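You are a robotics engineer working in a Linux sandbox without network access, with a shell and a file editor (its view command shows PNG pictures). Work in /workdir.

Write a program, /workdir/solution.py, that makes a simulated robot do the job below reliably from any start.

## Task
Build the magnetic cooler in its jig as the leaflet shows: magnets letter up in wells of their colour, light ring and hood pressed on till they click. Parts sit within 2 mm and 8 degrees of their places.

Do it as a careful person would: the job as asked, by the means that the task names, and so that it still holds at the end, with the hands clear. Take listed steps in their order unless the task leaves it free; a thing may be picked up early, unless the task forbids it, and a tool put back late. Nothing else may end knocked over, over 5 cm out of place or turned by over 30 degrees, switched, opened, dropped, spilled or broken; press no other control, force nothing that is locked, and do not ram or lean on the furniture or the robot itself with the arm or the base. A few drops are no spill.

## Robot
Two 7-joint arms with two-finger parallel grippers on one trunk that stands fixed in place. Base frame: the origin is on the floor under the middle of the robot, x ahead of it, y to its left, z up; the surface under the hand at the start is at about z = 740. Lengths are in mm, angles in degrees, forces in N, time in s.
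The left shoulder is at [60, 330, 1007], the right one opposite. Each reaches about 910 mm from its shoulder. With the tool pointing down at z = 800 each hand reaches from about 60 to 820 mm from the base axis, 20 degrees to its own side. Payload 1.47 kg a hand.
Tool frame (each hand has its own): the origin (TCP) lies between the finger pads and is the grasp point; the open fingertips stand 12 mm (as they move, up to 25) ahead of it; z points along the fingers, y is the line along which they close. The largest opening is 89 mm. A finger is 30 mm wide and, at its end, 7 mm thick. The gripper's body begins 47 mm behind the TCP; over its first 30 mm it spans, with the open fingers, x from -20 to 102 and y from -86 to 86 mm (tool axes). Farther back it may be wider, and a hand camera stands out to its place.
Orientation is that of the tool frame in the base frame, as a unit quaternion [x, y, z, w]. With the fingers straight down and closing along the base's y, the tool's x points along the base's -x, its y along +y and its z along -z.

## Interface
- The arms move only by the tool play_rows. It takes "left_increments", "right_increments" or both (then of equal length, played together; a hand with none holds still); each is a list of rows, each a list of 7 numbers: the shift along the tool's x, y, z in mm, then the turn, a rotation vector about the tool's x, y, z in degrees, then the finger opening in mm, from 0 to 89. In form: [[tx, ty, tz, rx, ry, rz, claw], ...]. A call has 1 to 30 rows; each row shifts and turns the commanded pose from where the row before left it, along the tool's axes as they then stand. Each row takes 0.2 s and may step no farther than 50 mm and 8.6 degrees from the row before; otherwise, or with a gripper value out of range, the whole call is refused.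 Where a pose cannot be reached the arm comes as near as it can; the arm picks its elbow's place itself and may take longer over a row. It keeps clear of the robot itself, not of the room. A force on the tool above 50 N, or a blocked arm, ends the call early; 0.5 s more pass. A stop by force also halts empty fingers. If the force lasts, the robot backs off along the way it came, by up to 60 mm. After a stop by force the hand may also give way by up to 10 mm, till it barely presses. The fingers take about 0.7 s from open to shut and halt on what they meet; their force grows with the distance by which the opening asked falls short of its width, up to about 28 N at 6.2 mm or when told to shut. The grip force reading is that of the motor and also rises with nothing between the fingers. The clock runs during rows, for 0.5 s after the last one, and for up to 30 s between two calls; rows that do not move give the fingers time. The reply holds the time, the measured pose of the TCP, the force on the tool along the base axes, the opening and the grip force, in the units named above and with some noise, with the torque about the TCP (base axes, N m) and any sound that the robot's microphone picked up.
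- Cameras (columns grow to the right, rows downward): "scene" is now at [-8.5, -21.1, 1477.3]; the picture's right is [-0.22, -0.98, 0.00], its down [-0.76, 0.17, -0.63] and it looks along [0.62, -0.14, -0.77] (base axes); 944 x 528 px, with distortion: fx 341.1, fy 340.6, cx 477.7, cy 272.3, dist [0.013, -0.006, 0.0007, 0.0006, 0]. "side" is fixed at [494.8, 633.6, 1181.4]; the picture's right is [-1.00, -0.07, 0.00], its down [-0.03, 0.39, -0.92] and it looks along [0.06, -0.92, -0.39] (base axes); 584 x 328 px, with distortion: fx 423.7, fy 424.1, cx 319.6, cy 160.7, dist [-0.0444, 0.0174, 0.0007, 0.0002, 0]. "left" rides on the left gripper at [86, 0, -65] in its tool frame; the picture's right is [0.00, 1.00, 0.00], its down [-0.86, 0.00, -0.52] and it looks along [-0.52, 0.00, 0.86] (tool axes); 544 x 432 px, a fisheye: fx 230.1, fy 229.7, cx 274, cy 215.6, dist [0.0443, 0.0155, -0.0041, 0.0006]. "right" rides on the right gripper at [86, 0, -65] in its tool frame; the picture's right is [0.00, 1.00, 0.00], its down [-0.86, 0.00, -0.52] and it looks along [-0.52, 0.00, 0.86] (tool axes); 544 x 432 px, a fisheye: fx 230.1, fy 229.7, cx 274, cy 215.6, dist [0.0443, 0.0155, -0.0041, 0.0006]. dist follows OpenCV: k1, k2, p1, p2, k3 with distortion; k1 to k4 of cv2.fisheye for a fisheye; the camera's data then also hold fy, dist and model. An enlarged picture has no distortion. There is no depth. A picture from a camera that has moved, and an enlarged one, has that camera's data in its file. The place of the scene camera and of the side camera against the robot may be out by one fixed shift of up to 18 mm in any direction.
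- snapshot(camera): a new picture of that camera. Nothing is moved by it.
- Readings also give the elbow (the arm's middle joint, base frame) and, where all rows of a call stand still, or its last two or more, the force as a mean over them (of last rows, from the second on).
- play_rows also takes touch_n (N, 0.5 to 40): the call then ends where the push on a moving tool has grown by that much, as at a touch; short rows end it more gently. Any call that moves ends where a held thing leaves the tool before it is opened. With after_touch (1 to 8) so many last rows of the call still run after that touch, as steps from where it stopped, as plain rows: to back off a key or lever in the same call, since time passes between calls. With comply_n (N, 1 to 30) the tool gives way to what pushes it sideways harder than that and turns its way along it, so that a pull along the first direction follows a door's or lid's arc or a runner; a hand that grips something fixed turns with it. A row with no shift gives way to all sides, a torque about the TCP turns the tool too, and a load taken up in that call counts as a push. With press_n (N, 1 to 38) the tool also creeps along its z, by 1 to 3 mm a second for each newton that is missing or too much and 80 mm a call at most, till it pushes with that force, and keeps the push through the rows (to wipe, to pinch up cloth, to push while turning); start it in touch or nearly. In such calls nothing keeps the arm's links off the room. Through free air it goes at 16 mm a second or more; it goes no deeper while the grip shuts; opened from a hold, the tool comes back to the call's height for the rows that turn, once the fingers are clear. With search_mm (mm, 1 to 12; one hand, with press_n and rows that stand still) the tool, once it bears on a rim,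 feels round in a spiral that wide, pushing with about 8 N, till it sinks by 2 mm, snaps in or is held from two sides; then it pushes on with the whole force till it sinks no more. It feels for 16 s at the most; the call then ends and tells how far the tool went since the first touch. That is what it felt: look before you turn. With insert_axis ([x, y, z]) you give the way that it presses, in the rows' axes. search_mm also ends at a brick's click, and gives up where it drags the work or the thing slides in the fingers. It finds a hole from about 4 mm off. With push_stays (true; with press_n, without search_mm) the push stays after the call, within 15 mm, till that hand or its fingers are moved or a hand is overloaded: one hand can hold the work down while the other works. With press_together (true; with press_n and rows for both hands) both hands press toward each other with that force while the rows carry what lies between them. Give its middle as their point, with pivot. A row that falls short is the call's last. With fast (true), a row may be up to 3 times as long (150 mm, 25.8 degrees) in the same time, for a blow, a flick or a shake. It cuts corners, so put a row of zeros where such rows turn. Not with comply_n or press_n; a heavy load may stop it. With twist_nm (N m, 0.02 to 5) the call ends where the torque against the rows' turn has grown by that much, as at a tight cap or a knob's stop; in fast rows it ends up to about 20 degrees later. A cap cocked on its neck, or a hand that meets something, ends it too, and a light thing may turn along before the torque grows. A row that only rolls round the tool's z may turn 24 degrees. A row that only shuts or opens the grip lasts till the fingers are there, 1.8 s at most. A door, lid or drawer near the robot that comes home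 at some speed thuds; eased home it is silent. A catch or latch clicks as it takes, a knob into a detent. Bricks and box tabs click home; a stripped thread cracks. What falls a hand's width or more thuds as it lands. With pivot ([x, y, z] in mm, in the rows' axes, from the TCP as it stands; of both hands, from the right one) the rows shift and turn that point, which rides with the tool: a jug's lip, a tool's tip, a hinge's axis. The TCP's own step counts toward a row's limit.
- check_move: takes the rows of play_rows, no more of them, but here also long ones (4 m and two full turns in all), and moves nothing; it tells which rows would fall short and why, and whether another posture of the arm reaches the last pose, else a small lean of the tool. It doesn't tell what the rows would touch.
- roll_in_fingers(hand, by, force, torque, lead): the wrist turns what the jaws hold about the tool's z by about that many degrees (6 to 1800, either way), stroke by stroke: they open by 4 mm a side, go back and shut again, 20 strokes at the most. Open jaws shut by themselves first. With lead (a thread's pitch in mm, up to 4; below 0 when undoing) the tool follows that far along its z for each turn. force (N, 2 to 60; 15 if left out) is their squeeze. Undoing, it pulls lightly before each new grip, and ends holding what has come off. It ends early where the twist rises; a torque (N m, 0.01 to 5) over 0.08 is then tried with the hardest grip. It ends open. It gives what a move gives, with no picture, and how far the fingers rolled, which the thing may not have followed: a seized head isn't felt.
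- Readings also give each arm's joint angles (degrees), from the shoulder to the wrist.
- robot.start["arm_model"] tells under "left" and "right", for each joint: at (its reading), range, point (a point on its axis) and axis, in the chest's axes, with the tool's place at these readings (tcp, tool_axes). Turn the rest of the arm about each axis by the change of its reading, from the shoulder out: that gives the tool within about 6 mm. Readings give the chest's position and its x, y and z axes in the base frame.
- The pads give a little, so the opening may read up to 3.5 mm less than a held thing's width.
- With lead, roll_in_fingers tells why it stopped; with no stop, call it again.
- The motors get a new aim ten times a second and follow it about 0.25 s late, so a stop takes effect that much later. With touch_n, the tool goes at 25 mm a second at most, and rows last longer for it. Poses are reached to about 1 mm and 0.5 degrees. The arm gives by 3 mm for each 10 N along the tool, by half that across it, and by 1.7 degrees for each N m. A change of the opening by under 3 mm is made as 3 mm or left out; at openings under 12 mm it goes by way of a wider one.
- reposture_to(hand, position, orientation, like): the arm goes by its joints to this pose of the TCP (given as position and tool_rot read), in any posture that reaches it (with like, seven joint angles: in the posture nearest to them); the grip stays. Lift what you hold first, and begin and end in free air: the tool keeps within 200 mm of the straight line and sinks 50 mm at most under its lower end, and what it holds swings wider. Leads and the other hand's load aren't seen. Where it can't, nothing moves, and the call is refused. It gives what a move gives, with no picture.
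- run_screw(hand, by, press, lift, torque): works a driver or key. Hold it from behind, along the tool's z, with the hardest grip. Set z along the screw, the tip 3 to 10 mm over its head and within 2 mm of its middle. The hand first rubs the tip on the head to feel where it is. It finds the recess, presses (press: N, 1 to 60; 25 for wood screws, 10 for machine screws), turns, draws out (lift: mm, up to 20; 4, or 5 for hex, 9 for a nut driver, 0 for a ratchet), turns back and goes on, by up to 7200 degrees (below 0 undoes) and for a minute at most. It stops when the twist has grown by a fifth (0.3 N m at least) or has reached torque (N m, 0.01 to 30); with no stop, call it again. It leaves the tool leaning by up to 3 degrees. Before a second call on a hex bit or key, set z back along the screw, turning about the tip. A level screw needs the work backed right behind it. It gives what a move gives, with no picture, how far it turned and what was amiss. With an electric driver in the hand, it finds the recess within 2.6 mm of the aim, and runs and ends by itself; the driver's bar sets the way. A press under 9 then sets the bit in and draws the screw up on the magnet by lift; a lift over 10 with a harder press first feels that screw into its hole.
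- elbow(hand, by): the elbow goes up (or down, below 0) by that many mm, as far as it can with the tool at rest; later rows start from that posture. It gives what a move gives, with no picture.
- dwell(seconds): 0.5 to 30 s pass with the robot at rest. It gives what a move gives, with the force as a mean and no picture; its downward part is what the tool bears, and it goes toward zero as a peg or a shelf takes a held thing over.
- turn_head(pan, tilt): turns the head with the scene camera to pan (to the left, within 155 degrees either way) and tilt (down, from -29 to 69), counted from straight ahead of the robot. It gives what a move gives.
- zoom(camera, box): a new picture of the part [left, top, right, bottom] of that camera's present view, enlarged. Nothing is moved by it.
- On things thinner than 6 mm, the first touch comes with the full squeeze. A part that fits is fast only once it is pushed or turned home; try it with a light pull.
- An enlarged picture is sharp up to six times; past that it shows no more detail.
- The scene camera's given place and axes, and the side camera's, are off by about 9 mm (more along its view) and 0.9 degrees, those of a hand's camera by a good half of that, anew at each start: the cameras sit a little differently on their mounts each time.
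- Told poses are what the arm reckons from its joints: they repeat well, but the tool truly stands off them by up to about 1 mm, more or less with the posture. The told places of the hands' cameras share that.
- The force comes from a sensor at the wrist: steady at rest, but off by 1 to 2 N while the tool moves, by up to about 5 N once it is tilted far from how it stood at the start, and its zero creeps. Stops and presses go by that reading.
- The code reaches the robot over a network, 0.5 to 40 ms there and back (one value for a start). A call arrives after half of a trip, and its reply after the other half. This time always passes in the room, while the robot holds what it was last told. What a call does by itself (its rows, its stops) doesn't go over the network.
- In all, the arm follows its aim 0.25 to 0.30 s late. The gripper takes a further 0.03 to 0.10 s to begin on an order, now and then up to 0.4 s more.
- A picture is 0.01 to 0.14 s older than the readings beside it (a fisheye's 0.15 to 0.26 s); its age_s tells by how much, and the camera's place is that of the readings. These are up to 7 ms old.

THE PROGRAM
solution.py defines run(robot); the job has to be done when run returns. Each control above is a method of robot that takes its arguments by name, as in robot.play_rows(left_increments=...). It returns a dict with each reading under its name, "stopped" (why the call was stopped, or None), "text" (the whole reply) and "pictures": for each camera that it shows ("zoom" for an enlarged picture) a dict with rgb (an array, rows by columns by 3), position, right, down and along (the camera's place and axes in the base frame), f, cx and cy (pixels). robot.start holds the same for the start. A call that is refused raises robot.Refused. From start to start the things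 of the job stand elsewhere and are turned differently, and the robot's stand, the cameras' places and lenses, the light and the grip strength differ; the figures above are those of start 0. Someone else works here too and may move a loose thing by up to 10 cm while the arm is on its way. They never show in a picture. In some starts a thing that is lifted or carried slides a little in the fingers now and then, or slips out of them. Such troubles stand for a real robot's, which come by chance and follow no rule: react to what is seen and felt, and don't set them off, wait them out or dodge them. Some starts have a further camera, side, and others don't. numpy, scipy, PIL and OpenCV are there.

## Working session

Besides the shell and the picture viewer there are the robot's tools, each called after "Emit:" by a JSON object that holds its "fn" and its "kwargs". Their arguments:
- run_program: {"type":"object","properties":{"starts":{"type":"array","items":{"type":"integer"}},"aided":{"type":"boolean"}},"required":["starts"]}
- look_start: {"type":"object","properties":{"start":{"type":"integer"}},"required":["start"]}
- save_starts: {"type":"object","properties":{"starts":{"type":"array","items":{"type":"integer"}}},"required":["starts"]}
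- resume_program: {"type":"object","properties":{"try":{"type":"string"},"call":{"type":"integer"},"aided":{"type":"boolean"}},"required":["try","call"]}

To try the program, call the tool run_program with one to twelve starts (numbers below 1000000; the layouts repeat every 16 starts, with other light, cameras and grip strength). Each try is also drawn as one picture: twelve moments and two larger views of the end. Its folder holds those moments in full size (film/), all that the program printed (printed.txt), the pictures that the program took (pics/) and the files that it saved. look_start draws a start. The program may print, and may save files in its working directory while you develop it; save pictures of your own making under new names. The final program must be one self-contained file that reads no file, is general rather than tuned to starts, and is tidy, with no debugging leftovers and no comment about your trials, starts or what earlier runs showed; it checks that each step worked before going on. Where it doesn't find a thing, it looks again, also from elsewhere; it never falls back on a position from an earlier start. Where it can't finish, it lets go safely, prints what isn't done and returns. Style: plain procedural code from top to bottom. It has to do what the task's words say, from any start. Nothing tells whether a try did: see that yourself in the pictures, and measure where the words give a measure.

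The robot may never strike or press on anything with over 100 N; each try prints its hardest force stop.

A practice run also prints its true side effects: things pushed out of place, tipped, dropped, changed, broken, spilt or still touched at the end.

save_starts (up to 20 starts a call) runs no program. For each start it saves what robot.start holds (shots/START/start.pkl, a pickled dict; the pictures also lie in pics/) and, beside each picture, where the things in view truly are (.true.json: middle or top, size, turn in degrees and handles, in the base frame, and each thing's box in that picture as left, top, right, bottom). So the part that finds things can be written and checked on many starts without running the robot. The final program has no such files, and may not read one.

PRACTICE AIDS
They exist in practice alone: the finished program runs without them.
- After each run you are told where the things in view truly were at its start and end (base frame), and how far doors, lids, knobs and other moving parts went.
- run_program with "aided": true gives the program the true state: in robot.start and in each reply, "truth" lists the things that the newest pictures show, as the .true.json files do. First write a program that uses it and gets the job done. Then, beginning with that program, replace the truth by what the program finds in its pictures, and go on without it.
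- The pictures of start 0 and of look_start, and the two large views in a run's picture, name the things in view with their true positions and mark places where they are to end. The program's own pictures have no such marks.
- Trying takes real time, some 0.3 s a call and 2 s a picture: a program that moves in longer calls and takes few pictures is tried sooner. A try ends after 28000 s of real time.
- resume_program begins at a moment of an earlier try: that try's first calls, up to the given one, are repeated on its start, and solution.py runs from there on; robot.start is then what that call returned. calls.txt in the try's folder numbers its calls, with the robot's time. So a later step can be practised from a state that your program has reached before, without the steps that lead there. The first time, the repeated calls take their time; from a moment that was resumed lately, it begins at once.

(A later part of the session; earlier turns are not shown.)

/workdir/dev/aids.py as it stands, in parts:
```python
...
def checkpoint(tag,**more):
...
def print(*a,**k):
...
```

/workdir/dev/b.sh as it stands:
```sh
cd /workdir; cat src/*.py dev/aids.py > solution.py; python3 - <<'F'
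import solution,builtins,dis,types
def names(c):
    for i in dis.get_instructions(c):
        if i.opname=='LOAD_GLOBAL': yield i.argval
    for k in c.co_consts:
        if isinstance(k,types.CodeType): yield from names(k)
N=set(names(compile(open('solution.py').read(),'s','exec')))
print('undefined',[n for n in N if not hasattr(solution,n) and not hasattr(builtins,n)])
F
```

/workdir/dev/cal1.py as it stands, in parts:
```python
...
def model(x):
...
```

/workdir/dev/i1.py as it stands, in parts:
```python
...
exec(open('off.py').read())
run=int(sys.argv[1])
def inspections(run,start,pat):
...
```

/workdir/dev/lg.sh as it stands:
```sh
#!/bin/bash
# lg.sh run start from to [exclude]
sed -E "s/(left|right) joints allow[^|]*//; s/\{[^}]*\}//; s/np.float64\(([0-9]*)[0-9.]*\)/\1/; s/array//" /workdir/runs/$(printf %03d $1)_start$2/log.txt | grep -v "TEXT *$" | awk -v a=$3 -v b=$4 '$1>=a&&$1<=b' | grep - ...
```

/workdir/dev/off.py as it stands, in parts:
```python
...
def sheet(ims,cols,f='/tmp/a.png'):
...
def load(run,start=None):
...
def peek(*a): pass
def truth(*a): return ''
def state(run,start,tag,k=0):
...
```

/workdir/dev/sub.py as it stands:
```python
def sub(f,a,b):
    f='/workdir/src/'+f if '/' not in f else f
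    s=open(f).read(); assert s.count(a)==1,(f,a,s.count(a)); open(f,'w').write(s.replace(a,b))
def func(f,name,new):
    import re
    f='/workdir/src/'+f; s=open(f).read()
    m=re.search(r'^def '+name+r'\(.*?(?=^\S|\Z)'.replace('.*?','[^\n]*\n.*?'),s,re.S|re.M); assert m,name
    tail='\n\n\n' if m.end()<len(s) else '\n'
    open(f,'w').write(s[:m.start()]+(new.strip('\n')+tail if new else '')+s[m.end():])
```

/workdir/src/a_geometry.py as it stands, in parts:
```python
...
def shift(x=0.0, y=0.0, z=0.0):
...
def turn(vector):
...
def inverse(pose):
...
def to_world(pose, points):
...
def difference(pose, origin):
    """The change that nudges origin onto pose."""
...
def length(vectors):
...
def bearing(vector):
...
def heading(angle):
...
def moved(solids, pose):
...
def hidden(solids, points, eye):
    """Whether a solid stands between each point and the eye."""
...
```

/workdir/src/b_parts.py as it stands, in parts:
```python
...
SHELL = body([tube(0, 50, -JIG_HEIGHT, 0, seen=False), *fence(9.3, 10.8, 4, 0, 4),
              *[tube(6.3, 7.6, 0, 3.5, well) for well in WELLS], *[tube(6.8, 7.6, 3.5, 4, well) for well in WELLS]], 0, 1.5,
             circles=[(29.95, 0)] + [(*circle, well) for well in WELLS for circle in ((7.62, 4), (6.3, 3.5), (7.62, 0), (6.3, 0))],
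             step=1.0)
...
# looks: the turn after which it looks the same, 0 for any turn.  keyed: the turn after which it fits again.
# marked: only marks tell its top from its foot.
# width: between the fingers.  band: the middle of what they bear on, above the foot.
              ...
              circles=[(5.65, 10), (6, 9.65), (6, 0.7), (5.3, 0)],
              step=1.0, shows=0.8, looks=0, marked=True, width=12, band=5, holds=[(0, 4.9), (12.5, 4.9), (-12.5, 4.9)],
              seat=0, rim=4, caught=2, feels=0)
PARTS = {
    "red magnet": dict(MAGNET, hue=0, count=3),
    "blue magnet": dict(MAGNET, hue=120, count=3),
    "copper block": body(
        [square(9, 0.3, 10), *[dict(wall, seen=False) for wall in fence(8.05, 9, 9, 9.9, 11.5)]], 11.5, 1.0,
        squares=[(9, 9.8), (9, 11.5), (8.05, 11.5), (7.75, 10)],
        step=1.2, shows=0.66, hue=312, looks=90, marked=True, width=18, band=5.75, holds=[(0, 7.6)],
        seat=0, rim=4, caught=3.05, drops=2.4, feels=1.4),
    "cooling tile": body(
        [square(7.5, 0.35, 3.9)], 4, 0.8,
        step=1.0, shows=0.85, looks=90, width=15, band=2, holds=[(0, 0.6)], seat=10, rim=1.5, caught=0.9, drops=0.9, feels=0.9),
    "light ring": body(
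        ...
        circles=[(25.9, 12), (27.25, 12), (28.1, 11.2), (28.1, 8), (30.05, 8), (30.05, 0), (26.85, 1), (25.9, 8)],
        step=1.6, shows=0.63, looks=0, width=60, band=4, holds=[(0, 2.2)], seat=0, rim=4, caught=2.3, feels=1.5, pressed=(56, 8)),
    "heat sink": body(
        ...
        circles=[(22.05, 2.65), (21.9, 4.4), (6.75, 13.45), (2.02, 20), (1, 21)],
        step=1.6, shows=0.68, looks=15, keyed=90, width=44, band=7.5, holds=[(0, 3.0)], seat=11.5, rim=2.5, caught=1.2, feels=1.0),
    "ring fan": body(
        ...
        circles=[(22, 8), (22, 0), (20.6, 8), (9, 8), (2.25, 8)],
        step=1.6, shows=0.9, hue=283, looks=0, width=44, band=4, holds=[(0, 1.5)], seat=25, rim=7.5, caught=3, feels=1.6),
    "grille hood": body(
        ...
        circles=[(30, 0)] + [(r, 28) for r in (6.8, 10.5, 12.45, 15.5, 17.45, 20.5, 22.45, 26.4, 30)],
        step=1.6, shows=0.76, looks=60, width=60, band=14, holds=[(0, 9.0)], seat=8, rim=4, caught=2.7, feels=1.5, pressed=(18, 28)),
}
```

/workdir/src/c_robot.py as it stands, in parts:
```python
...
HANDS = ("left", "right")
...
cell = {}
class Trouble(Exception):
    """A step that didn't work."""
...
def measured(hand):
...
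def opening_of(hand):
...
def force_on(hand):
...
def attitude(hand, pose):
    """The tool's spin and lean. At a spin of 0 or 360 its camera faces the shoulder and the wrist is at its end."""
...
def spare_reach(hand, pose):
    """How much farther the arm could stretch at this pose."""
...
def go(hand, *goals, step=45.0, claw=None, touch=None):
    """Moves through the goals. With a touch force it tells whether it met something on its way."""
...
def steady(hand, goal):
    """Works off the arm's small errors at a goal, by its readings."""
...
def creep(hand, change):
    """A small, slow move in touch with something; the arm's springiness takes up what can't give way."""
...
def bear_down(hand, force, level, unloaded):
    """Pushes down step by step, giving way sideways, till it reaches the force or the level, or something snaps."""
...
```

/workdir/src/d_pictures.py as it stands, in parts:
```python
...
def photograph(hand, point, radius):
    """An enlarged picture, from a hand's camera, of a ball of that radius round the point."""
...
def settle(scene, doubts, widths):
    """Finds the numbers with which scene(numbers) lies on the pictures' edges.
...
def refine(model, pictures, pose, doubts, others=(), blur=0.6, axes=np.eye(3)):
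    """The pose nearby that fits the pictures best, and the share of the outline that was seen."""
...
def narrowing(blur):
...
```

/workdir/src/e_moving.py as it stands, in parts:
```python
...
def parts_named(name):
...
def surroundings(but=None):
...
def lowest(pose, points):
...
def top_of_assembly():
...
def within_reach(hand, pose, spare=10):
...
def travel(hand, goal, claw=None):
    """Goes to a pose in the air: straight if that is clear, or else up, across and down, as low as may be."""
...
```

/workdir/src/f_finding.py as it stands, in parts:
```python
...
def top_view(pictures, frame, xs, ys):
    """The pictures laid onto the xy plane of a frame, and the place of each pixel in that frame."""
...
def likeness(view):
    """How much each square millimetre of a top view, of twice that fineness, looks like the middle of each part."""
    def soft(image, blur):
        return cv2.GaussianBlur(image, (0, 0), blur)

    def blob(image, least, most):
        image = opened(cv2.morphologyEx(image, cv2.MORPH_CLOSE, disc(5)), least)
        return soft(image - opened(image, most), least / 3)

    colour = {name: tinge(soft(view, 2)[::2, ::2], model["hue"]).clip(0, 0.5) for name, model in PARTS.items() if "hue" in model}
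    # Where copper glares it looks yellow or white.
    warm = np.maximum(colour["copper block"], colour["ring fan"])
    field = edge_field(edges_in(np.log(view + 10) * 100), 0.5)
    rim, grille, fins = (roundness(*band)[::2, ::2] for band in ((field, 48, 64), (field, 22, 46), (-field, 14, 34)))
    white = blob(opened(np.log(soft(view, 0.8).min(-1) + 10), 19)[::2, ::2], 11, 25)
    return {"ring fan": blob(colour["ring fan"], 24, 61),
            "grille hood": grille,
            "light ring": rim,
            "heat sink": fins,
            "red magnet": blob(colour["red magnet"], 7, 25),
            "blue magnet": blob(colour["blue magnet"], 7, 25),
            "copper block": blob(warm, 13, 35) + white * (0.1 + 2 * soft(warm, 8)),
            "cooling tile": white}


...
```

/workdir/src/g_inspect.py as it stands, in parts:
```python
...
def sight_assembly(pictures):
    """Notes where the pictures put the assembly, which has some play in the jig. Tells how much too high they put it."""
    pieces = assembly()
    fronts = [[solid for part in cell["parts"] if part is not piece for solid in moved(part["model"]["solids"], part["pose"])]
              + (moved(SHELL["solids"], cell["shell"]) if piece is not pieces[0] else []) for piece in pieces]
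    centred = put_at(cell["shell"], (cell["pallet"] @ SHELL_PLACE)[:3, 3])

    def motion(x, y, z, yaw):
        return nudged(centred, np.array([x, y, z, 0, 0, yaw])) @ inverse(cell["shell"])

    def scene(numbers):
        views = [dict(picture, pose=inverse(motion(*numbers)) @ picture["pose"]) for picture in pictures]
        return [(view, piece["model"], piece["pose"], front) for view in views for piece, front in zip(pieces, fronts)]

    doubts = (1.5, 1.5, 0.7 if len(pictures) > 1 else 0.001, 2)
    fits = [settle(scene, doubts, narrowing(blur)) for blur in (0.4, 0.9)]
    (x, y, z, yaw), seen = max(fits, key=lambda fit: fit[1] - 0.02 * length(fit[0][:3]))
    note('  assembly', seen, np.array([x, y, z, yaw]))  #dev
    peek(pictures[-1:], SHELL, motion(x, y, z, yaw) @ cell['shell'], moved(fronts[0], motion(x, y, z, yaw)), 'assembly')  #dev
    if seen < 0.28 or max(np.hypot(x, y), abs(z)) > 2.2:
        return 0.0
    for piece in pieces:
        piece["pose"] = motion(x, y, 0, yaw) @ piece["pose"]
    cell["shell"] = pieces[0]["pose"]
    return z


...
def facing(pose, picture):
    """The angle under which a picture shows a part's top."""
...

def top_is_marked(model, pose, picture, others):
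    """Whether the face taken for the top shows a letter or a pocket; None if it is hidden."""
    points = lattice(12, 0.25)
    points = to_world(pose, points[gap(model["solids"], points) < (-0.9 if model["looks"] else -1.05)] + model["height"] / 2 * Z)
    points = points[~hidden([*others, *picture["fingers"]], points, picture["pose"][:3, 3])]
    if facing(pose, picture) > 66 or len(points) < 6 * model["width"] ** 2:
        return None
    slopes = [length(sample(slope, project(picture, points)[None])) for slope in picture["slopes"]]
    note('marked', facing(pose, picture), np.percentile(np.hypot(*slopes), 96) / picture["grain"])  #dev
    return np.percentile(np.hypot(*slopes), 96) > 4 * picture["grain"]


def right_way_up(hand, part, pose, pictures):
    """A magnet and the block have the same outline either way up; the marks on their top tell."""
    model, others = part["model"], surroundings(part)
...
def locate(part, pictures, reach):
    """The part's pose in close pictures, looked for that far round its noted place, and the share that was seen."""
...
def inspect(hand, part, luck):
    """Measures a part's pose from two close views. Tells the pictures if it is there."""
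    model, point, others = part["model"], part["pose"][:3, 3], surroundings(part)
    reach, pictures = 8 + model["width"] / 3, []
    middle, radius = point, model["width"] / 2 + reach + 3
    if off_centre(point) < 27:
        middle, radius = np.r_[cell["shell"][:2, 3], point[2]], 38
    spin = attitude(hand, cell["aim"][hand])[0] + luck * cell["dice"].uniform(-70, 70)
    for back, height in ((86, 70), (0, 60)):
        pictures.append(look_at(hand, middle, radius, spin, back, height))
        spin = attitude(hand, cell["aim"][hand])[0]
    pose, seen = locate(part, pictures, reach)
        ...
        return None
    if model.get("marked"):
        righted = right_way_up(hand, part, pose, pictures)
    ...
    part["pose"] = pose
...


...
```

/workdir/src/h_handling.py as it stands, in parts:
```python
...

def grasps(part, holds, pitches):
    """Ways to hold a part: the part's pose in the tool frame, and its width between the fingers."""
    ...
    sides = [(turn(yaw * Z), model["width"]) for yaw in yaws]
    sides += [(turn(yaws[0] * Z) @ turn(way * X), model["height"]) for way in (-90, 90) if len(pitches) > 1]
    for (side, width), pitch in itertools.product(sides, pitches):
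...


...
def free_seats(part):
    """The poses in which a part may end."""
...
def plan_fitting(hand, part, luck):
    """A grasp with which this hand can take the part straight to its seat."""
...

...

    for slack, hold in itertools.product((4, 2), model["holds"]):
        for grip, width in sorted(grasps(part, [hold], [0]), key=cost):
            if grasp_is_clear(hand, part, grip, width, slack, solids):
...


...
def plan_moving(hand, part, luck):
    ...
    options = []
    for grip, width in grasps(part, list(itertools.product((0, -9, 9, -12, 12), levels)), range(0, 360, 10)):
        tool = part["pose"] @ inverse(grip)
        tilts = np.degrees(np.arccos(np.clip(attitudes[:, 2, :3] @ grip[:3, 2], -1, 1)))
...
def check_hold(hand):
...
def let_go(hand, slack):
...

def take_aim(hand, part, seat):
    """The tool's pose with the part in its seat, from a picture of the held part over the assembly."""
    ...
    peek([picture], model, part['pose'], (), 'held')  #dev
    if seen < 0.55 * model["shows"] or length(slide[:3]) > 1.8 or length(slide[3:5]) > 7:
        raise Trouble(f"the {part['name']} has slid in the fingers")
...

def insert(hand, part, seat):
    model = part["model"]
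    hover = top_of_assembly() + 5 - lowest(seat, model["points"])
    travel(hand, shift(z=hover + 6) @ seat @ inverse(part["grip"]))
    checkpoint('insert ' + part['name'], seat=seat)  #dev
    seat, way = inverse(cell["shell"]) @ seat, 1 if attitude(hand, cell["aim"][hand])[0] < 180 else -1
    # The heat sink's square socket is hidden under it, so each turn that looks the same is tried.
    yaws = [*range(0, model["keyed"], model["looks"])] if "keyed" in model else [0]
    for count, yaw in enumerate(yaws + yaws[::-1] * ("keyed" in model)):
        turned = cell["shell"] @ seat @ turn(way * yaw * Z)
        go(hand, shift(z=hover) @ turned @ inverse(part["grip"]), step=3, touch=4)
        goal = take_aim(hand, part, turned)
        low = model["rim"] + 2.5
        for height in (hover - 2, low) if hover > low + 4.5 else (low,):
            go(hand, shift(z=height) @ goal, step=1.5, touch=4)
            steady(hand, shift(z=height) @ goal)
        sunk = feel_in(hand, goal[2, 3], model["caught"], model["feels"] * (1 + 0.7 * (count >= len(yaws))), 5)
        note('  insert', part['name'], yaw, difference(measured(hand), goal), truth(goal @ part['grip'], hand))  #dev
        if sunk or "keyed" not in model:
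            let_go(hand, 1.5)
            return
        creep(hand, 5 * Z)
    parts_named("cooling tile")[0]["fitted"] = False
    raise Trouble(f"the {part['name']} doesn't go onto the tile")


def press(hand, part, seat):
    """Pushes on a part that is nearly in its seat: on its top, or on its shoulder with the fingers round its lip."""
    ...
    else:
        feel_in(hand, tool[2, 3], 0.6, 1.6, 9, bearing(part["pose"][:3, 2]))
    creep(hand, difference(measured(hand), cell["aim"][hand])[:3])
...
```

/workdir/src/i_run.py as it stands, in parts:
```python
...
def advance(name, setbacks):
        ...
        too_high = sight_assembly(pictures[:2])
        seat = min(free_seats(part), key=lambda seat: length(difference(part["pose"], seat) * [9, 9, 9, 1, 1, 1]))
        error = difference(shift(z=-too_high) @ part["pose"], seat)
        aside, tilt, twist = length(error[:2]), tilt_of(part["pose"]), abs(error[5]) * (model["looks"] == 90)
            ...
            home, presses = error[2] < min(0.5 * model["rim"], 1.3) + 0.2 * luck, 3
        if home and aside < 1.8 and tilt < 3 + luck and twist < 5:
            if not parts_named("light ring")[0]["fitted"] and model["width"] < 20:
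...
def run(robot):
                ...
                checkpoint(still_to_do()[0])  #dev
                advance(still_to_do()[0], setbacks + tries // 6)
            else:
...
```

```bash
cd /workdir/dev && cat > m1.py <<'F'
__name__='x'
exec(open('i1.py').read().replace("run=int(sys.argv[1])",""))
out=[]
for run,start in [(22,1),(22,2),(22,12),(26,11),(26,14),(26,3),(26,8)]:
    for t,h,part,pics,tr in inspections(run,start,'copper block'):
        pose,seen=locate(part,pics,14)
        out.append((run,start,t,pose,pics,surroundings(part),tr))
pickle.dump(out,open('/tmp/blocks.pkl','wb'))
F
time python3 m1.py; cat > m2.py <<'F'
exec(open('off.py').read())
M=PARTS['copper block'];ims=[]
for run,start,t,pose,pics,others,tr in pickle.load(open('/tmp/blocks.pkl','rb')):
    for pic in pics:
        p=min([pose,pose@turn(180*X)],key=lambda p:facing(p,pic))
        v,_=top_view([pic],p@shift(z=5.75),np.arange(-11,11,.14),np.arange(-11,11,.14))
        im=(255*(v/255)**.7).astype(np.uint8)[:,:,::-1].copy()
        cv2.putText(im,f'{start} {t:.0f} f{facing(p,pic):.0f} g{pic["grain"]:.1f}',(2,10),0,.38,(255,255,0),1);ims.append(im)
sheet(ims,8)
F
rm -f /tmp/a.png; python3 m2.py
```

```text
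real	1m56.557s
user	3m27.604s
sys	0m3.194s
```

View /tmp/a.png

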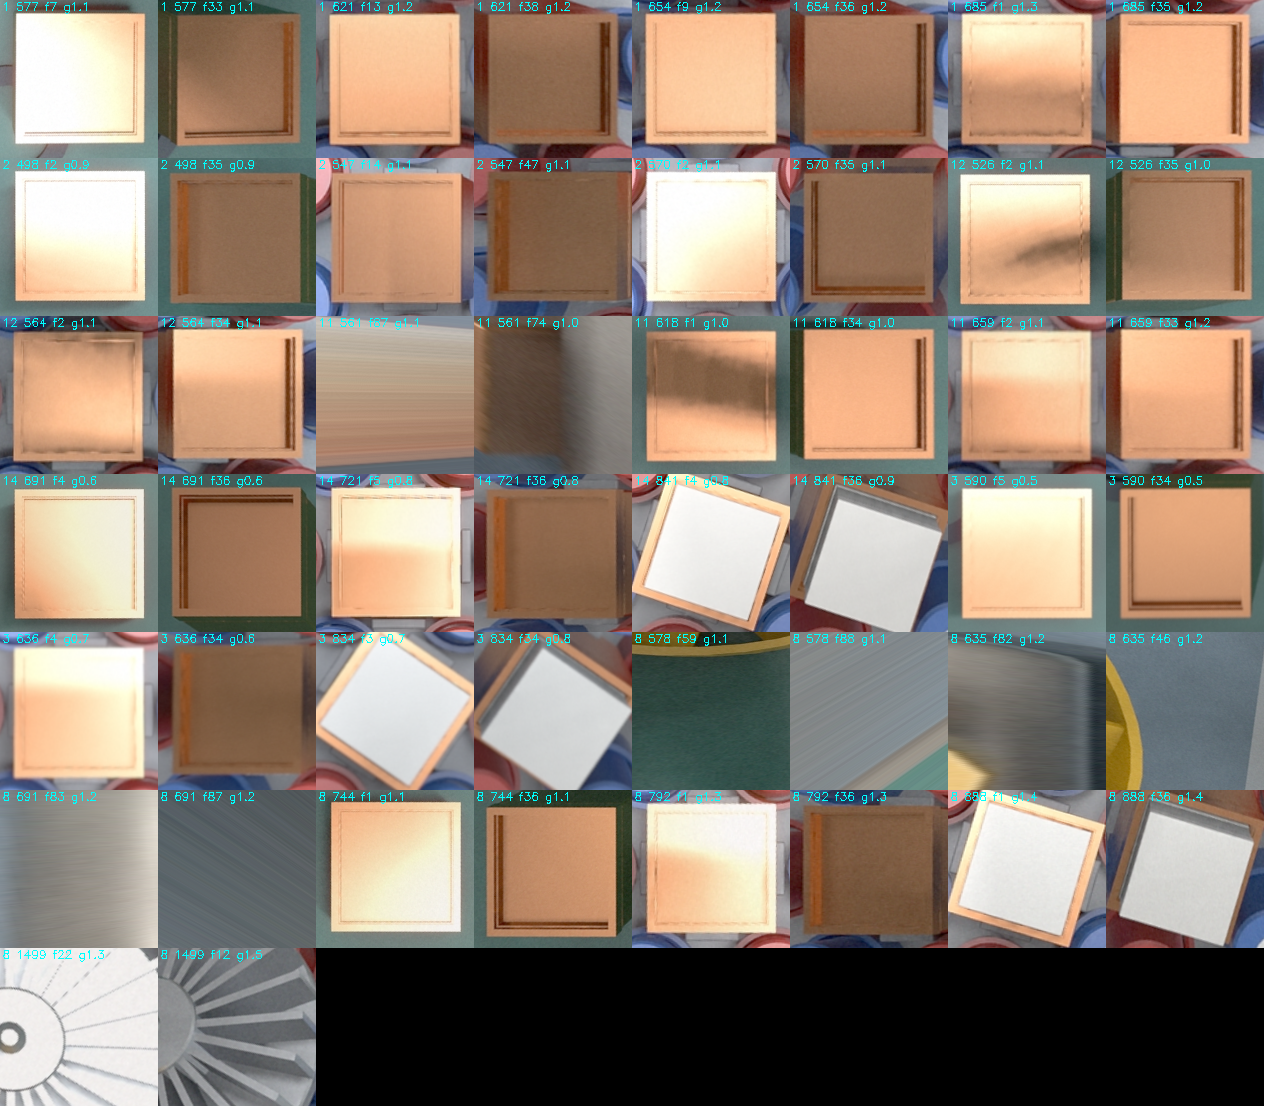

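```bash
cd /workdir/dev && cat > m3.py <<'F'
exec(open('off.py').read())
M=PARTS['copper block'];ims=[]
D=pickle.load(open('/tmp/blocks.pkl','rb'))
L,pic=load(26,11);state(26,11,'0557')
for d in D:
    if d[1]==11 and d[2]<600: d[4][:]=[pic(589.3,'left',k) for k in (-1,0)]
def stat(pic,p,lim):
    ticks=np.arange(-lim,lim,.2)
    v,_=top_view([pic],p@shift(z=5.75),ticks,ticks)
    v=np.log(v+10)
    o=[]
    for ax in(0,1):
        prof=v.mean(ax)
        o.append(length(prof[4:]+prof[:-4]-2*prof[2:-2]))
    return np.max(o),np.median(o)
for run,start,t,pose,pics,others,tr in D:
    if (start==8 and t not in(744.1,791.9)) or t>800: continue
    s=''
    for pic in pics:
        p=min([pose,pose@turn(180*X)],key=lambda p:facing(p,pic))
        s+=' | f%.0f %.3f (%.3f) centre %.3f'%(facing(p,pic),*stat(pic,p,8.0),stat(pic,p,5)[0])
    print(start,t,s)
F
python3 m3.py; bash lg.sh 26 11 555 595
```

```text
1 577.1  | f7 0.890 (0.004) centre 0.008 | f33 1.507 (0.013) centre 0.044
1 620.9  | f13 0.851 (0.006) centre 0.016 | f38 2.359 (0.016) centre 0.039
1 653.8  | f9 0.959 (0.006) centre 0.019 | f36 3.116 (0.012) centre 0.038
1 684.7  | f1 0.213 (0.008) centre 0.043 | f35 3.002 (0.010) centre 0.020
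2 498.2  | f2 0.521 (0.004) centre 0.012 | f35 0.614 (0.010) centre 0.047
2 547.0  | f14 1.107 (0.007) centre 0.026 | f47 0.512 (0.014) centre 0.052
2 570.5  | f2 0.387 (0.004) centre 0.010 | f35 2.789 (0.014) centre 0.041
12 525.7  | f2 0.730 (0.010) centre 0.080 | f35 1.702 (0.010) centre 0.026
12 563.5  | f2 0.458 (0.010) centre 0.028 | f34 3.447 (0.008) centre 0.026
11 560.8  | f74 0.109 (0.013) centre 0.079 | f47 0.407 (0.021) centre 0.081
11 618.4  | f1 0.370 (0.016) centre 0.079 | f34 3.978 (0.009) centre 0.015
11 658.8  | f2 0.326 (0.009) centre 0.029 | f33 3.115 (0.008) centre 0.022
14 691.2  | f4 0.869 (0.004) centre 0.010 | f36 3.190 (0.008) centre 0.020
14 721.4  | f5 0.468 (0.004) centre 0.044 | f36 0.306 (0.009) centre 0.064
3 589.8  | f5 0.455 (0.003) centre 0.008 | f34 2.798 (0.005) centre 0.010
3 636.5  | f4 0.149 (0.003) centre 0.026 | f34 0.420 (0.008) centre 0.021
8 744.1  | f1 0.864 (0.005) centre 0.013 | f36 2.716 (0.011) centre 0.026
8 791.9  | f1 0.340 (0.007) centre 0.031 | f36 0.405 (0.020) centre 0.089
 560.8 inspect left copper block [90.38 -0.03 -0.1 0.76] [418.73 123.22 749.46] 90.38 T[419.0, 123.0, 749.0] T90 Y90.0 [740.0, 758.0]
 560.8 colour 0.45
 589.6 marked 47.28 4.26
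 589.6 plan_moving 74.16 [-12. 0. 19.7] 18 2 65 (30, ([1.09, -0.38, 0. ])) 25.0
 591.7 pick left copper block 0.66 [-0.67 0.35 -0.01 -0.14 0.03 0.47] [-12. 0. 19.7] (30, ([1.1 , -0.36, 0. ]))
```

```bash
cd /workdir/dev && cat > /tmp/e.py <<'F'
from sub import *
func('g_inspect.py','top_is_marked','''
def top_is_marked(model, pose, picture, others):
    """Whether the face taken for the top shows a letter or the walls of a pocket; None if it is hidden."""
    frame, ticks = pose @ shift(z=model["height"] / 2), np.arange(-model["marks"], model["marks"], 0.2)
    view, places = top_view([picture], frame, ticks, ticks)
    points = to_world(frame, places[::4, ::4].reshape(-1, 3))
    if facing(pose, picture) > 66 or hidden([*others, *picture["fingers"]], points, picture["pose"][:3, 3]).mean() > 0.03:
        return None
    # Rows and columns are averaged to quiet the grain; the second difference passes over smooth glare.
    profiles = np.array([np.log(view + 10).mean(axis) for axis in (0, 1)])
    sharpest = length(profiles[:, 4:] - 2 * profiles[:, 2:-2] + profiles[:, :-4]).max()
    note('marked', facing(pose, picture), sharpest)  #dev
    return sharpest > 0.17
''')
sub('b_parts.py','looks=0, marked=True,','looks=0, marks=3.4,')
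sub('b_parts.py','looks=90, marked=True,','looks=90, marks=7.9,')
sub('b_parts.py','# marked: only marks tell its top from its foot.','# marks: where only marks tell its top from its foot, how far they reach from the middle.')
sub('g_inspect.py','if model.get("marked"):','if "marks" in model:')
F
PYTHONPATH=. python3 /tmp/e.py; cat > m4.py <<'F'
__name__='x'
exec(open('i1.py').read().replace("run=int(sys.argv[1])",""))
got=[]
def note(*a): got.append(a)
out=[]
for start in sys.argv[1:]:
    L,pic=load(26,start)
    for t,h,part,pics,tr in inspections(26,start,r'inspect \w+ \w+ magnet'):
        i=[i for i,l in enumerate(L) if ' inspect ' in l and abs(float(l.split()[0])-t)<.1][0]
        m=[l for l in L[i+1:i+4] if ' marked ' in l]
        if not m: continue
        old=float(m[0].split()[-1])
        if old>36 and 'T0' in tr: continue
        pose,seen=locate(part,pics,12)
        tm=float(m[0].split()[0])
        if tm>t+1: pics=[pic(tm-.3,h)]
        got.clear()
        for p in pics[::-1]:
            q=min([pose,pose@turn(180*X)],key=lambda q:facing(q,p));
            if top_is_marked(part['model'],q,p,surroundings(part)) is not None: out.append((p,q,tr,old))
        print(start,t,re.search(r'T\d+',tr)[0] if 'T' in tr else tr,old,[(round(g[1]),round(float(g[2]),2)) for g in got],end='; ')
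pickle.dump(out,open(f'/tmp/mag{sys.argv[1]}.pkl','wb'))
F
(OMP_NUM_THREADS=1 python3 m4.py 0 3 5 > /tmp/o1.txt 2>&1 & OMP_NUM_THREADS=1 python3 m4.py 8 9 11 14 > /tmp/o2.txt 2>&1; wait); cat /tmp/o1.txt /tmp/o2.txt
```

```text
0 444.1 T31 57.85 [(6, 0.31), (28, 0.44)]; 0 500.7 T25 47.1 [(10, 0.55), (26, 0.96)]; 0 1069.3 T0 35.61 [(29, 0.57), (8, 0.52)]; 0 1181.0 T90 4.6 [(54, 0.08)]; 0 1218.7 T180 2.69 [(36, 0.03), (1, 0.02)]; 0 1252.3 T90 45.57 [(57, 0.75)]; 8 297.6 T0 25.95 [(35, 0.39), (1, 0.38)]; 8 434.2 T0 29.57 [(35, 0.55), (0, 0.36)]; 8 474.8 T0 29.58 [(42, 0.57), (9, 0.34)]; 8 504.6 T0 34.83 [(36, 0.48), (0, 0.36)]; 9 133.7 T0 35.37 [(36, 0.19), (3, 0.31)]; 9 238.8 T0 33.49 [(38, 0.22), (8, 0.17)]; 9 469.5 T0 27.51 [(42, 0.34), (7, 0.22)]; 9 500.5 T90 21.76 [(44, 0.47)]; 11 308.5 T0 32.64 [(29, 0.62), (10, 0.62)]; 11 504.9 T0 27.86 [(39, 0.39), (6, 0.22)]; 14 201.5 T180 5.13 [(36, 0.02), (4, 0.02)]; 14 249.6 T180 3.37 [(36, 0.02), (2, 0.02)]; 14 291.3 T90 38.15 [(45, 0.29)]; 
```

```bash
cd /workdir/dev && cat > m5.py <<'F'
exec(open('off.py').read())
def stat(pic,p,lim,h,k,s):
    ticks=np.arange(-lim,lim,.2)
    v,_=top_view([pic],p@shift(z=h/2),ticks,ticks)
    v=np.log(v+10);o=[]
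    for w in(v,v.transpose(1,0,2)):
        n=len(w)//k
        prof=np.array([a.mean(0) for a in np.array_split(w,k)])
        o.append(length(prof[:,2*s:]+prof[:,:-2*s]-2*prof[:,s:-s]))
    return np.max(o)
D=pickle.load(open('/tmp/mag0.pkl','rb'))+pickle.load(open('/tmp/mag8.pkl','rb'))
B=pickle.load(open('/tmp/blocks.pkl','rb'))
L,pic=load(26,11);state(26,11,'0557')
for d in B:
    if d[1]==11 and d[2]<600: d[4][:]=[pic(589.3,'left',k) for k in (0,)]
B=[(p,min([pose,pose@turn(180*X)],key=lambda q:facing(q,p))) for run,start,t,pose,pics,others,tr in B if not((start==8 and t not in(744.1,791.9)) or t>800) for p in pics[-1:]]
for k in(1,2,3,5):
  for s in(2,3,4):
    pos=sorted(stat(p,q,3.4,10,k,s) for p,q,tr,old in D if old>10);neg=sorted(stat(p,q,3.4,10,k,s) for p,q,tr,old in D if old<10)
    bp=sorted(stat(p,q,7.9,11.5,k,s) for p,q in B);bn=sorted(stat(p,q,5,11.5,k,s) for p,q in B)
    print(k,s,'magnet',np.array(pos[:3]),np.array(neg[-2:]),'block',np.array(bp[:3]),np.array(bn[-2:]))
F
python3 m5.py
```

```text
1 2 magnet [0.17 0.19 0.22] [0.03 0.08] block [0.25 0.4  0.43] [0.08 0.09]
1 3 magnet [0.28 0.33 0.36] [0.03 0.06] block [0.36 0.42 0.51] [0.1  0.11]
1 4 magnet [0.38 0.46 0.48] [0.04 0.06] block [0.45 0.48 0.74] [0.13 0.14]
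2 2 magnet [0.3  0.33 0.35] [0.05 0.15] block [0.29 0.45 0.48] [0.1 0.1]
2 3 magnet [0.52 0.57 0.6 ] [0.06 0.15] block [0.37 0.48 0.57] [0.12 0.12]
2 4 magnet [0.61 0.78 0.9 ] [0.06 0.12] block [0.45 0.51 0.77] [0.14 0.17]
3 2 magnet [0.46 0.5  0.53] [0.07 0.15] block [0.32 0.46 0.5 ] [0.16 0.17]
3 3 magnet [0.77 0.81 0.84] [0.08 0.17] block [0.4  0.54 0.64] [0.16 0.18]
3 4 magnet [1.09 1.22 1.25] [0.09 0.16] block [0.48 0.56 0.78] [0.15 0.22]
5 2 magnet [0.49 0.53 0.7 ] [0.08 0.17] block [0.32 0.49 0.53] [0.16 0.2 ]
5 3 magnet [0.85 0.88 0.97] [0.1  0.21] block [0.47 0.53 0.68] [0.19 0.2 ]
5 4 magnet [1.12 1.34 1.38] [0.11 0.16] block [0.5  0.61 0.83] [0.19 0.23]
```

```bash
cd /workdir/dev && cat > /tmp/e.py <<'F'
from sub import *
sub('g_inspect.py','length(profiles[:, 4:] - 2 * profiles[:, 2:-2] + profiles[:, :-4]).max()','length(profiles[:, 8:] - 2 * profiles[:, 4:-4] + profiles[:, :-8]).max()')
sub('g_inspect.py','sharpest > 0.17','sharpest > 0.2')
sub('h_handling.py','def grasps(part, holds, pitches):','def grasps(part, holds, pitches, by_its_ends=False):')
sub('h_handling.py','if len(pitches) > 1]','if by_its_ends]')
sub('h_handling.py','range(0, 360, 10)):\n        tool = part','range(0, 360, 10), True):\n        tool = part')
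sub('h_handling.py','''    for slack, hold in itertools.product((4, 2), model["holds"]):
        for grip, width in sorted(grasps(part, [hold], [0]), key=cost):''','''    for pitch, slack, hold in itertools.product((0, -7, 7), (4, 2), model["holds"]):
        for grip, width in sorted(grasps(part, [hold], [pitch]), key=cost):''')
sub('h_handling.py','if seen < 0.55 * model["shows"] or','if seen < 0.3 * model["shows"] or')
F
PYTHONPATH=. python3 /tmp/e.py; for s in 5 9; do grep -n "TROUBLE\|plan_moving" ../runs/026_start$s/log.txt | head -4 | cut -c1-150; ls ../runs/026_start$s/c*.pkl | tail -18 | head -6 | xargs -n1 basename | tr '\n' ' '; done; grep -h "feel_in" -A1 ../runs/02[2-6]_start*/log.txt | grep -v "^--" | sed 's/  */ /g; s/\[ /[/g' | awk '/feel_in/{f=$0; next} /insert/{if($4!="magnet"){sub(/^ *[0-9.]+ feel_in/,"",f); sub(/\[[^[]*$/,"",f); t=$0; sub(/.*\] T/,"T",t); sub(/ Y.*/,"",t); print $4,$5,f,t}}' | sort -s -k1,1 | cut -c1-110
```

```text
82: 172.4 TROUBLE the red magnet wasn't where it was last seen
202: 466.8 plan_moving 2.5 [ 0.    0.   20.62] 12 4 0 (np.float64(152.16707885010567), array([-0., -0.,  0.])) 0.0
209: 500.3 plan_moving 2.5 [ 0.    0.   20.62] 12 4 0 (np.float64(73.5535456183614), array([-0.,  0.,  0.])) 0.0
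215: 528.3 plan_moving 2.5 [-0.   -0.   20.62] 12 4 0 (np.float64(43.61807935362542), array([-0.,  0.,  0.])) 0.0
c0363_blue_magnet.pkl c0392_blue_magnet.pkl c0408_insert_blue_magnet.pkl c0431_blue_magnet.pkl c0463_blue_magnet.pkl c0495_blue_magnet.pkl 48: 100.4 plan_moving 29.37 [-12.     0.    22.62] 12 4 20 (np.float64(201.84308769704035), array([  0.07, -20.  ,   0.  ])) 0.0
127: 288.2 TROUBLE the red magnet has slid in the fingers
135: 321.0 TROUBLE the left arm didn't get to its goal (stopped in row 4 (left hand): the held thing left the tool; the commanded pose is now the meas
208: 518.8 plan_moving 48.62 [-12.     0.    20.62] 12 4 65 (np.float64(25.47109387634973), array([ 0.  , -0.22,  0.  ])) 25.0
c0395_blue_magnet.pkl c0425_blue_magnet.pkl c0444_insert_blue_magnet.pkl c0465_blue_magnet.pkl c0496_blue_magnet.pkl c0543_blue_magnet.pkl block 0  [4.18 4.08 3.58 3.18 3.18] True 3.18  T1
block 0  [4. 3.6 3.6 2.8 2.8] True 2.8  T1
block 0  [3.78 3.78 3.88 3.88 3.98 3.78 3.98 3.88 3.88] False 3.88  T3
block 0  [4.1 4.1 4.1 2.8 2.7] True 2.7  T1
block 0  [2.74 2.74] True 2.74  T0
block 0  [4.3 4.2 4.2 4. 3.8 3.6 3.6 4.1 3.9] False 3.9  T4
block 0  [3.8 3.7 3.7 3.2 2.6 2.6] True 2.6  T0
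fan 0  [-0.23 -0.33] True -0.33  T0
fan 0  [-1.15 -1.15] True -1.15  T0
fan 0  [-0.38 -0.48] True -0.48  T0
fan 0  [4.81 5.21 5.01 3.41 -0.79] True -0.79  T0
fan 0  [7.31 7.11 7.41 7.31 5.81 -0.39] True -0.39  T0
fan 0  [7.35 7.15 7.45 7.45 7.25 7.35 7.25 7.25 7.25] False 7.25  T0
fan 0  [7.97 7.97 7.77 7.87 7.87 7.77 7.87 7.87 7.77] False 7.77  T0
fan 0  [6.88 6.88 7.18 7.08 7.18 7.08 6.88 7.08 7.08] False 7.08  T0
hood 0  [1.74 1.74] True 1.74  T0
hood 0  [2.37 2.27] True 2.27  T0
hood 0  [1.64 1.64] True 1.64  T0
ring 0  [1.19 1.09] True 1.09  T0
ring 0  [0.41 0.31] True 0.31  T0
ring 0  [1.46 1.46] True 1.46  T0
ring 0  [1.02 1.02] True 1.02  T0
sink 0  [-0.3 -0.4] True -0.4  T0
sink 0  [0.76 0.76] True 0.76  T0
sink 0  [-1.14 -1.14] True -1.14  T0
sink 0  [-0.07 -0.47] True -0.47  T0
sink 0  [1.45 1.35 1.55 1.45 1.25 1.55 1.55 1.55 1.55] False 1.55  T0
sink 15  [1.72 1.52 1.52 1.82 1.62 1.42 1.42 1.42 1.32] False 1.32  T0
sink 30  [1.31 1.41 1.31 1.51 1.31 1.41 1.41 1.41 1.31] False 1.31  T0
sink 45  [1.42 1.42 1.42 1.42 1.32 1.12 1.12] True 1.12  T0
sink 0  [1.43 1.43 1.13 1.03] True 1.03  T0
tile 0  [0.46 0.56 0.56 0.76 0.66 0.76 0.86 0.86 0.86] False 0.86  T1
tile 0  [0.8 0.8] True 0.8  T1
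tile 0  [1.2 1.2 1.1 1.1 1.1 1.1 1.1 1.1 1.1] False 1.1  T1
tile 0  [0.65 0.65] True 0.65  T1
```

```bash
cd /workdir/dev && cat > /tmp/e.py <<'F'
from sub import *
func('h_handling.py','take_aim','''
def take_aim(hand, part, seat, hover):
    """The tool's pose with the part in its seat, from a picture of the assembly and one of the held part over it."""
    model, middle = part["model"], cell["shell"][:3, 3]
    above = shift(z=hover) @ seat @ inverse(part["grip"])
    seat = inverse(cell["shell"]) @ seat
    behind = (shift(*6 * Z - back * heading(bearing(above[:3, 0]))) @ above for back in (70, 55, 40, 25, -40))
    travel(hand, next((pose for pose in behind if within_reach(hand, pose, 2)), above))
    check_hold(hand)
    pictures = [photograph(hand, np.r_[middle[:2], top_of_assembly() - 5], 36)]
    travel(hand, shift(z=4) @ above)
    go(hand, above, step=3, touch=4)
    check_hold(hand)
    rise = (measured(hand) @ part["grip"])[2, 3] - middle[2]
    pictures.append(photograph(hand, middle + rise / 2 * Z, 33 + rise / 3))
    tool = pictures[1]["tool"]
    pose, seen = refine(model, pictures[1:], tool @ part["grip"], (1, 0.5, 0.15, 0.3, 3, 1), axes=tool[:3, :3])
    slide = difference(inverse(tool) @ pose, part["grip"])
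    note('  held', seen, slide, opening_of(hand))  #dev
    peek(pictures[1:], model, pose, (), 'held')  #dev
    if seen < 0.3 * model["shows"] or length(slide[:3]) > 2.2 or length(slide[3:5]) > 7:
        raise Trouble(f"the {part['name']} has slid in the fingers")
    part.update(pose=pose, grip=inverse(tool) @ pose)
    for picture in pictures:
        picture["fingers"] += moved(model["solids"], picture["tool"] @ part["grip"])
    too_high = sight_assembly(pictures)
    return shift(z=too_high) @ cell["shell"] @ seat @ inverse(part["grip"])
''')
func('h_handling.py','feel_in','''
def feel_in(hand, level, caught, reaches, force, way=0.0):
    """Lowers the hand to about that level. On a rim it feels round, first that way, till it sinks. Tells whether it did."""
    unloaded, last = force_on(hand), np.zeros(3)
    bear_down(hand, 4, level - 1.5, unloaded)
    low = max(level + caught, measured(hand)[2, 3] - 0.8)
    o = [measured(hand)[2, 3] - level]  #dev
    corners = [reach * corner for reach in reaches for corner in (X, X + Y, Y - X, -X - Y, X - Y, X)]
    for corner in corners + [last] * bool(reaches):
        if measured(hand)[2, 3] > low:
            creep(hand, to_world(turn(way * Z), corner - last))
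            last = corner
            o += [measured(hand)[2, 3] - level]  #dev
    bear_down(hand, 5, level - 1.5, unloaded)
    sunk = measured(hand)[2, 3] < low
    o += [measured(hand)[2, 3] - level]  #dev
    if sunk:
        bear_down(hand, force, level - 1 - force / 12, unloaded)
    note('  feel_in', np.array(o), sunk, measured(hand)[2, 3] - level, force_on(hand) - unloaded, opening_of(hand))  #dev
    return sunk
''')
func('h_handling.py','insert','''
def insert(hand, part, seat):
    model = part["model"]
    hover = top_of_assembly() + 5 - lowest(seat, model["points"])
    checkpoint('insert ' + part['name'], seat=seat)  #dev
    way = 1 if attitude(hand, seat @ inverse(part["grip"]))[0] < 180 else -1
    seat = inverse(cell["shell"]) @ seat
    # The heat sink's square socket is hidden under it, so each turn that looks the same is tried.
    yaws = [*range(0, model["keyed"], model["looks"])] if "keyed" in model else [0]
    for yaw in yaws + yaws[-2::-1]:
        goal = take_aim(hand, part, cell["shell"] @ seat @ turn(way * yaw * Z), hover)
        low = model["rim"] + 2.5
        for height in (hover - 2, low) if hover > low + 4.5 else (low,):
            go(hand, shift(z=height) @ goal, step=1.5, touch=4)
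            steady(hand, shift(z=height) @ goal)
        sunk = feel_in(hand, goal[2, 3], model["caught"], model["feels"], 5)
        note('  insert', part['name'], yaw, difference(measured(hand), goal), truth(goal @ part['grip'], hand))  #dev
        if sunk or "keyed" not in model:
            let_go(hand, 1.5)
            return
        creep(hand, 4 * Z)
        go(hand, shift(z=hover + 6) @ goal, step=5)
    parts_named("cooling tile")[0]["fitted"] = False
    raise Trouble(f"the {part['name']} doesn't go onto the tile")
''')
sub('h_handling.py','feel_in(hand, tool[2, 3], 0.6, 1.6, 9,','feel_in(hand, tool[2, 3], 0.6, [1.6], 9,')
sub('b_parts.py','caught=2, feels=0)','caught=2, feels=[])')
sub('b_parts.py','feels=1.4)','feels=[1.0, 1.6])')
sub('b_parts.py','feels=0.9)','feels=[0.8])')
sub('b_parts.py','caught=2.3, feels=1.5,','caught=2.3, feels=[1.5],')
sub('b_parts.py','caught=1.2, feels=1.0)','caught=0.8, feels=[0.9, 1.5])')
sub('b_parts.py','feels=1.6)','feels=[1.2, 2.2])')
sub('b_parts.py','caught=2.7, feels=1.5,','caught=2.7, feels=[1.5],')
sub('g_inspect.py','''    fronts = [[solid for part in cell["parts"] if part is not piece for solid in moved(part["model"]["solids"], part["pose"])]
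              + (moved(SHELL["solids"], cell["shell"]) if piece is not pieces[0] else []) for piece in pieces]
''','''    standing = pieces[:1] + [part for part in cell["parts"] if part is not cell["held"]]
    fronts = [[solid for part in standing if part is not piece for solid in moved(part["model"]["solids"], part["pose"])]
              for piece in pieces]
''')
sub('g_inspect.py','''    doubts = (1.5, 1.5, 0.7 if len(pictures) > 1 else 0.001, 2)
    fits = [settle(scene, doubts, narrowing(blur)) for blur in (0.4, 0.9)]''','''    fits = [settle(scene, (1.5, 1.5, 0.7, 2), narrowing(blur)) for blur in (0.4, 0.9)]''')
sub('i_run.py','''        seat = min(free_seats(part), key=lambda seat: length(difference(part["pose"], seat) * [9, 9, 9, 1, 1, 1]))
        error = difference(shift(z=-too_high) @ part["pose"], seat)''','''        seat = min(free_seats(part), key=lambda seat: length(difference(part["pose"], seat) * [9, 9, 9, 1, 1, 1]))
        error = difference(part["pose"], shift(z=too_high) @ seat)''')
sub('i_run.py','press(hand, part, seat)','press(hand, part, shift(z=too_high) @ seat)')
sub('i_run.py','setbacks + tries // 6','setbacks + tries // 5')
sub('i_run.py','if home and aside < 1.8 and','if home and aside < 1.8 + 0.5 * luck and')
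F
PYTHONPATH=. python3 /tmp/e.py; cat > t2.py <<'F'
exec(open('off.py').read())
for s,tag in((5,'0495'),(9,'0543')):
    state(26,s,tag)
    part=[p for p in parts_named('blue magnet') if not p['fitted']][0];part['pose']=shift(*part['pose'][:2,3],757);print(part['pose'][:3,3],cell['shell'][:3,3])
    for hand in HANDS:
        t0=time.time();pl=plan_fitting(hand,part,0)
        if pl: tool=pl['seat']@inverse(pl['grip']);print(hand,pl['grip'][:3,3],attitude(hand,tool),spare_reach(hand,tool),spare_reach(hand,shift(z=21)@tool),time.time()-t0)
        else: print(hand,None)
F
python3 t2.py; bash b.sh
```

```text
[575.36  50.96 757.  ] [675.37  19.62 762.94]
left [-12.5    0.    24.92] (np.float64(176.7715840810792), array([-3.54, -6.04,  0.  ])) 35.55147658386579 34.396857085600345 0.9099946022033691
right [12.5   0.   24.92] (np.float64(302.2071102334844), array([-3.54, -6.04,  0.  ])) 16.391952703609377 15.119676541721105 0.2696080207824707
[ 560.03 -100.92  757.  ] [675.09  19.57 763.87]
left [-12.5    0.    24.92] (np.float64(176.2767652782826), array([-3.61, -6.05,  0.  ])) 35.663961015546874 34.48224040912794 0.8588285446166992
right [12.5   0.   24.92] (np.float64(301.6954962340143), array([-3.61, -6.05,  0.  ])) 16.622155032414184 15.320428415802667 0.2585148811340332
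undefined []
```

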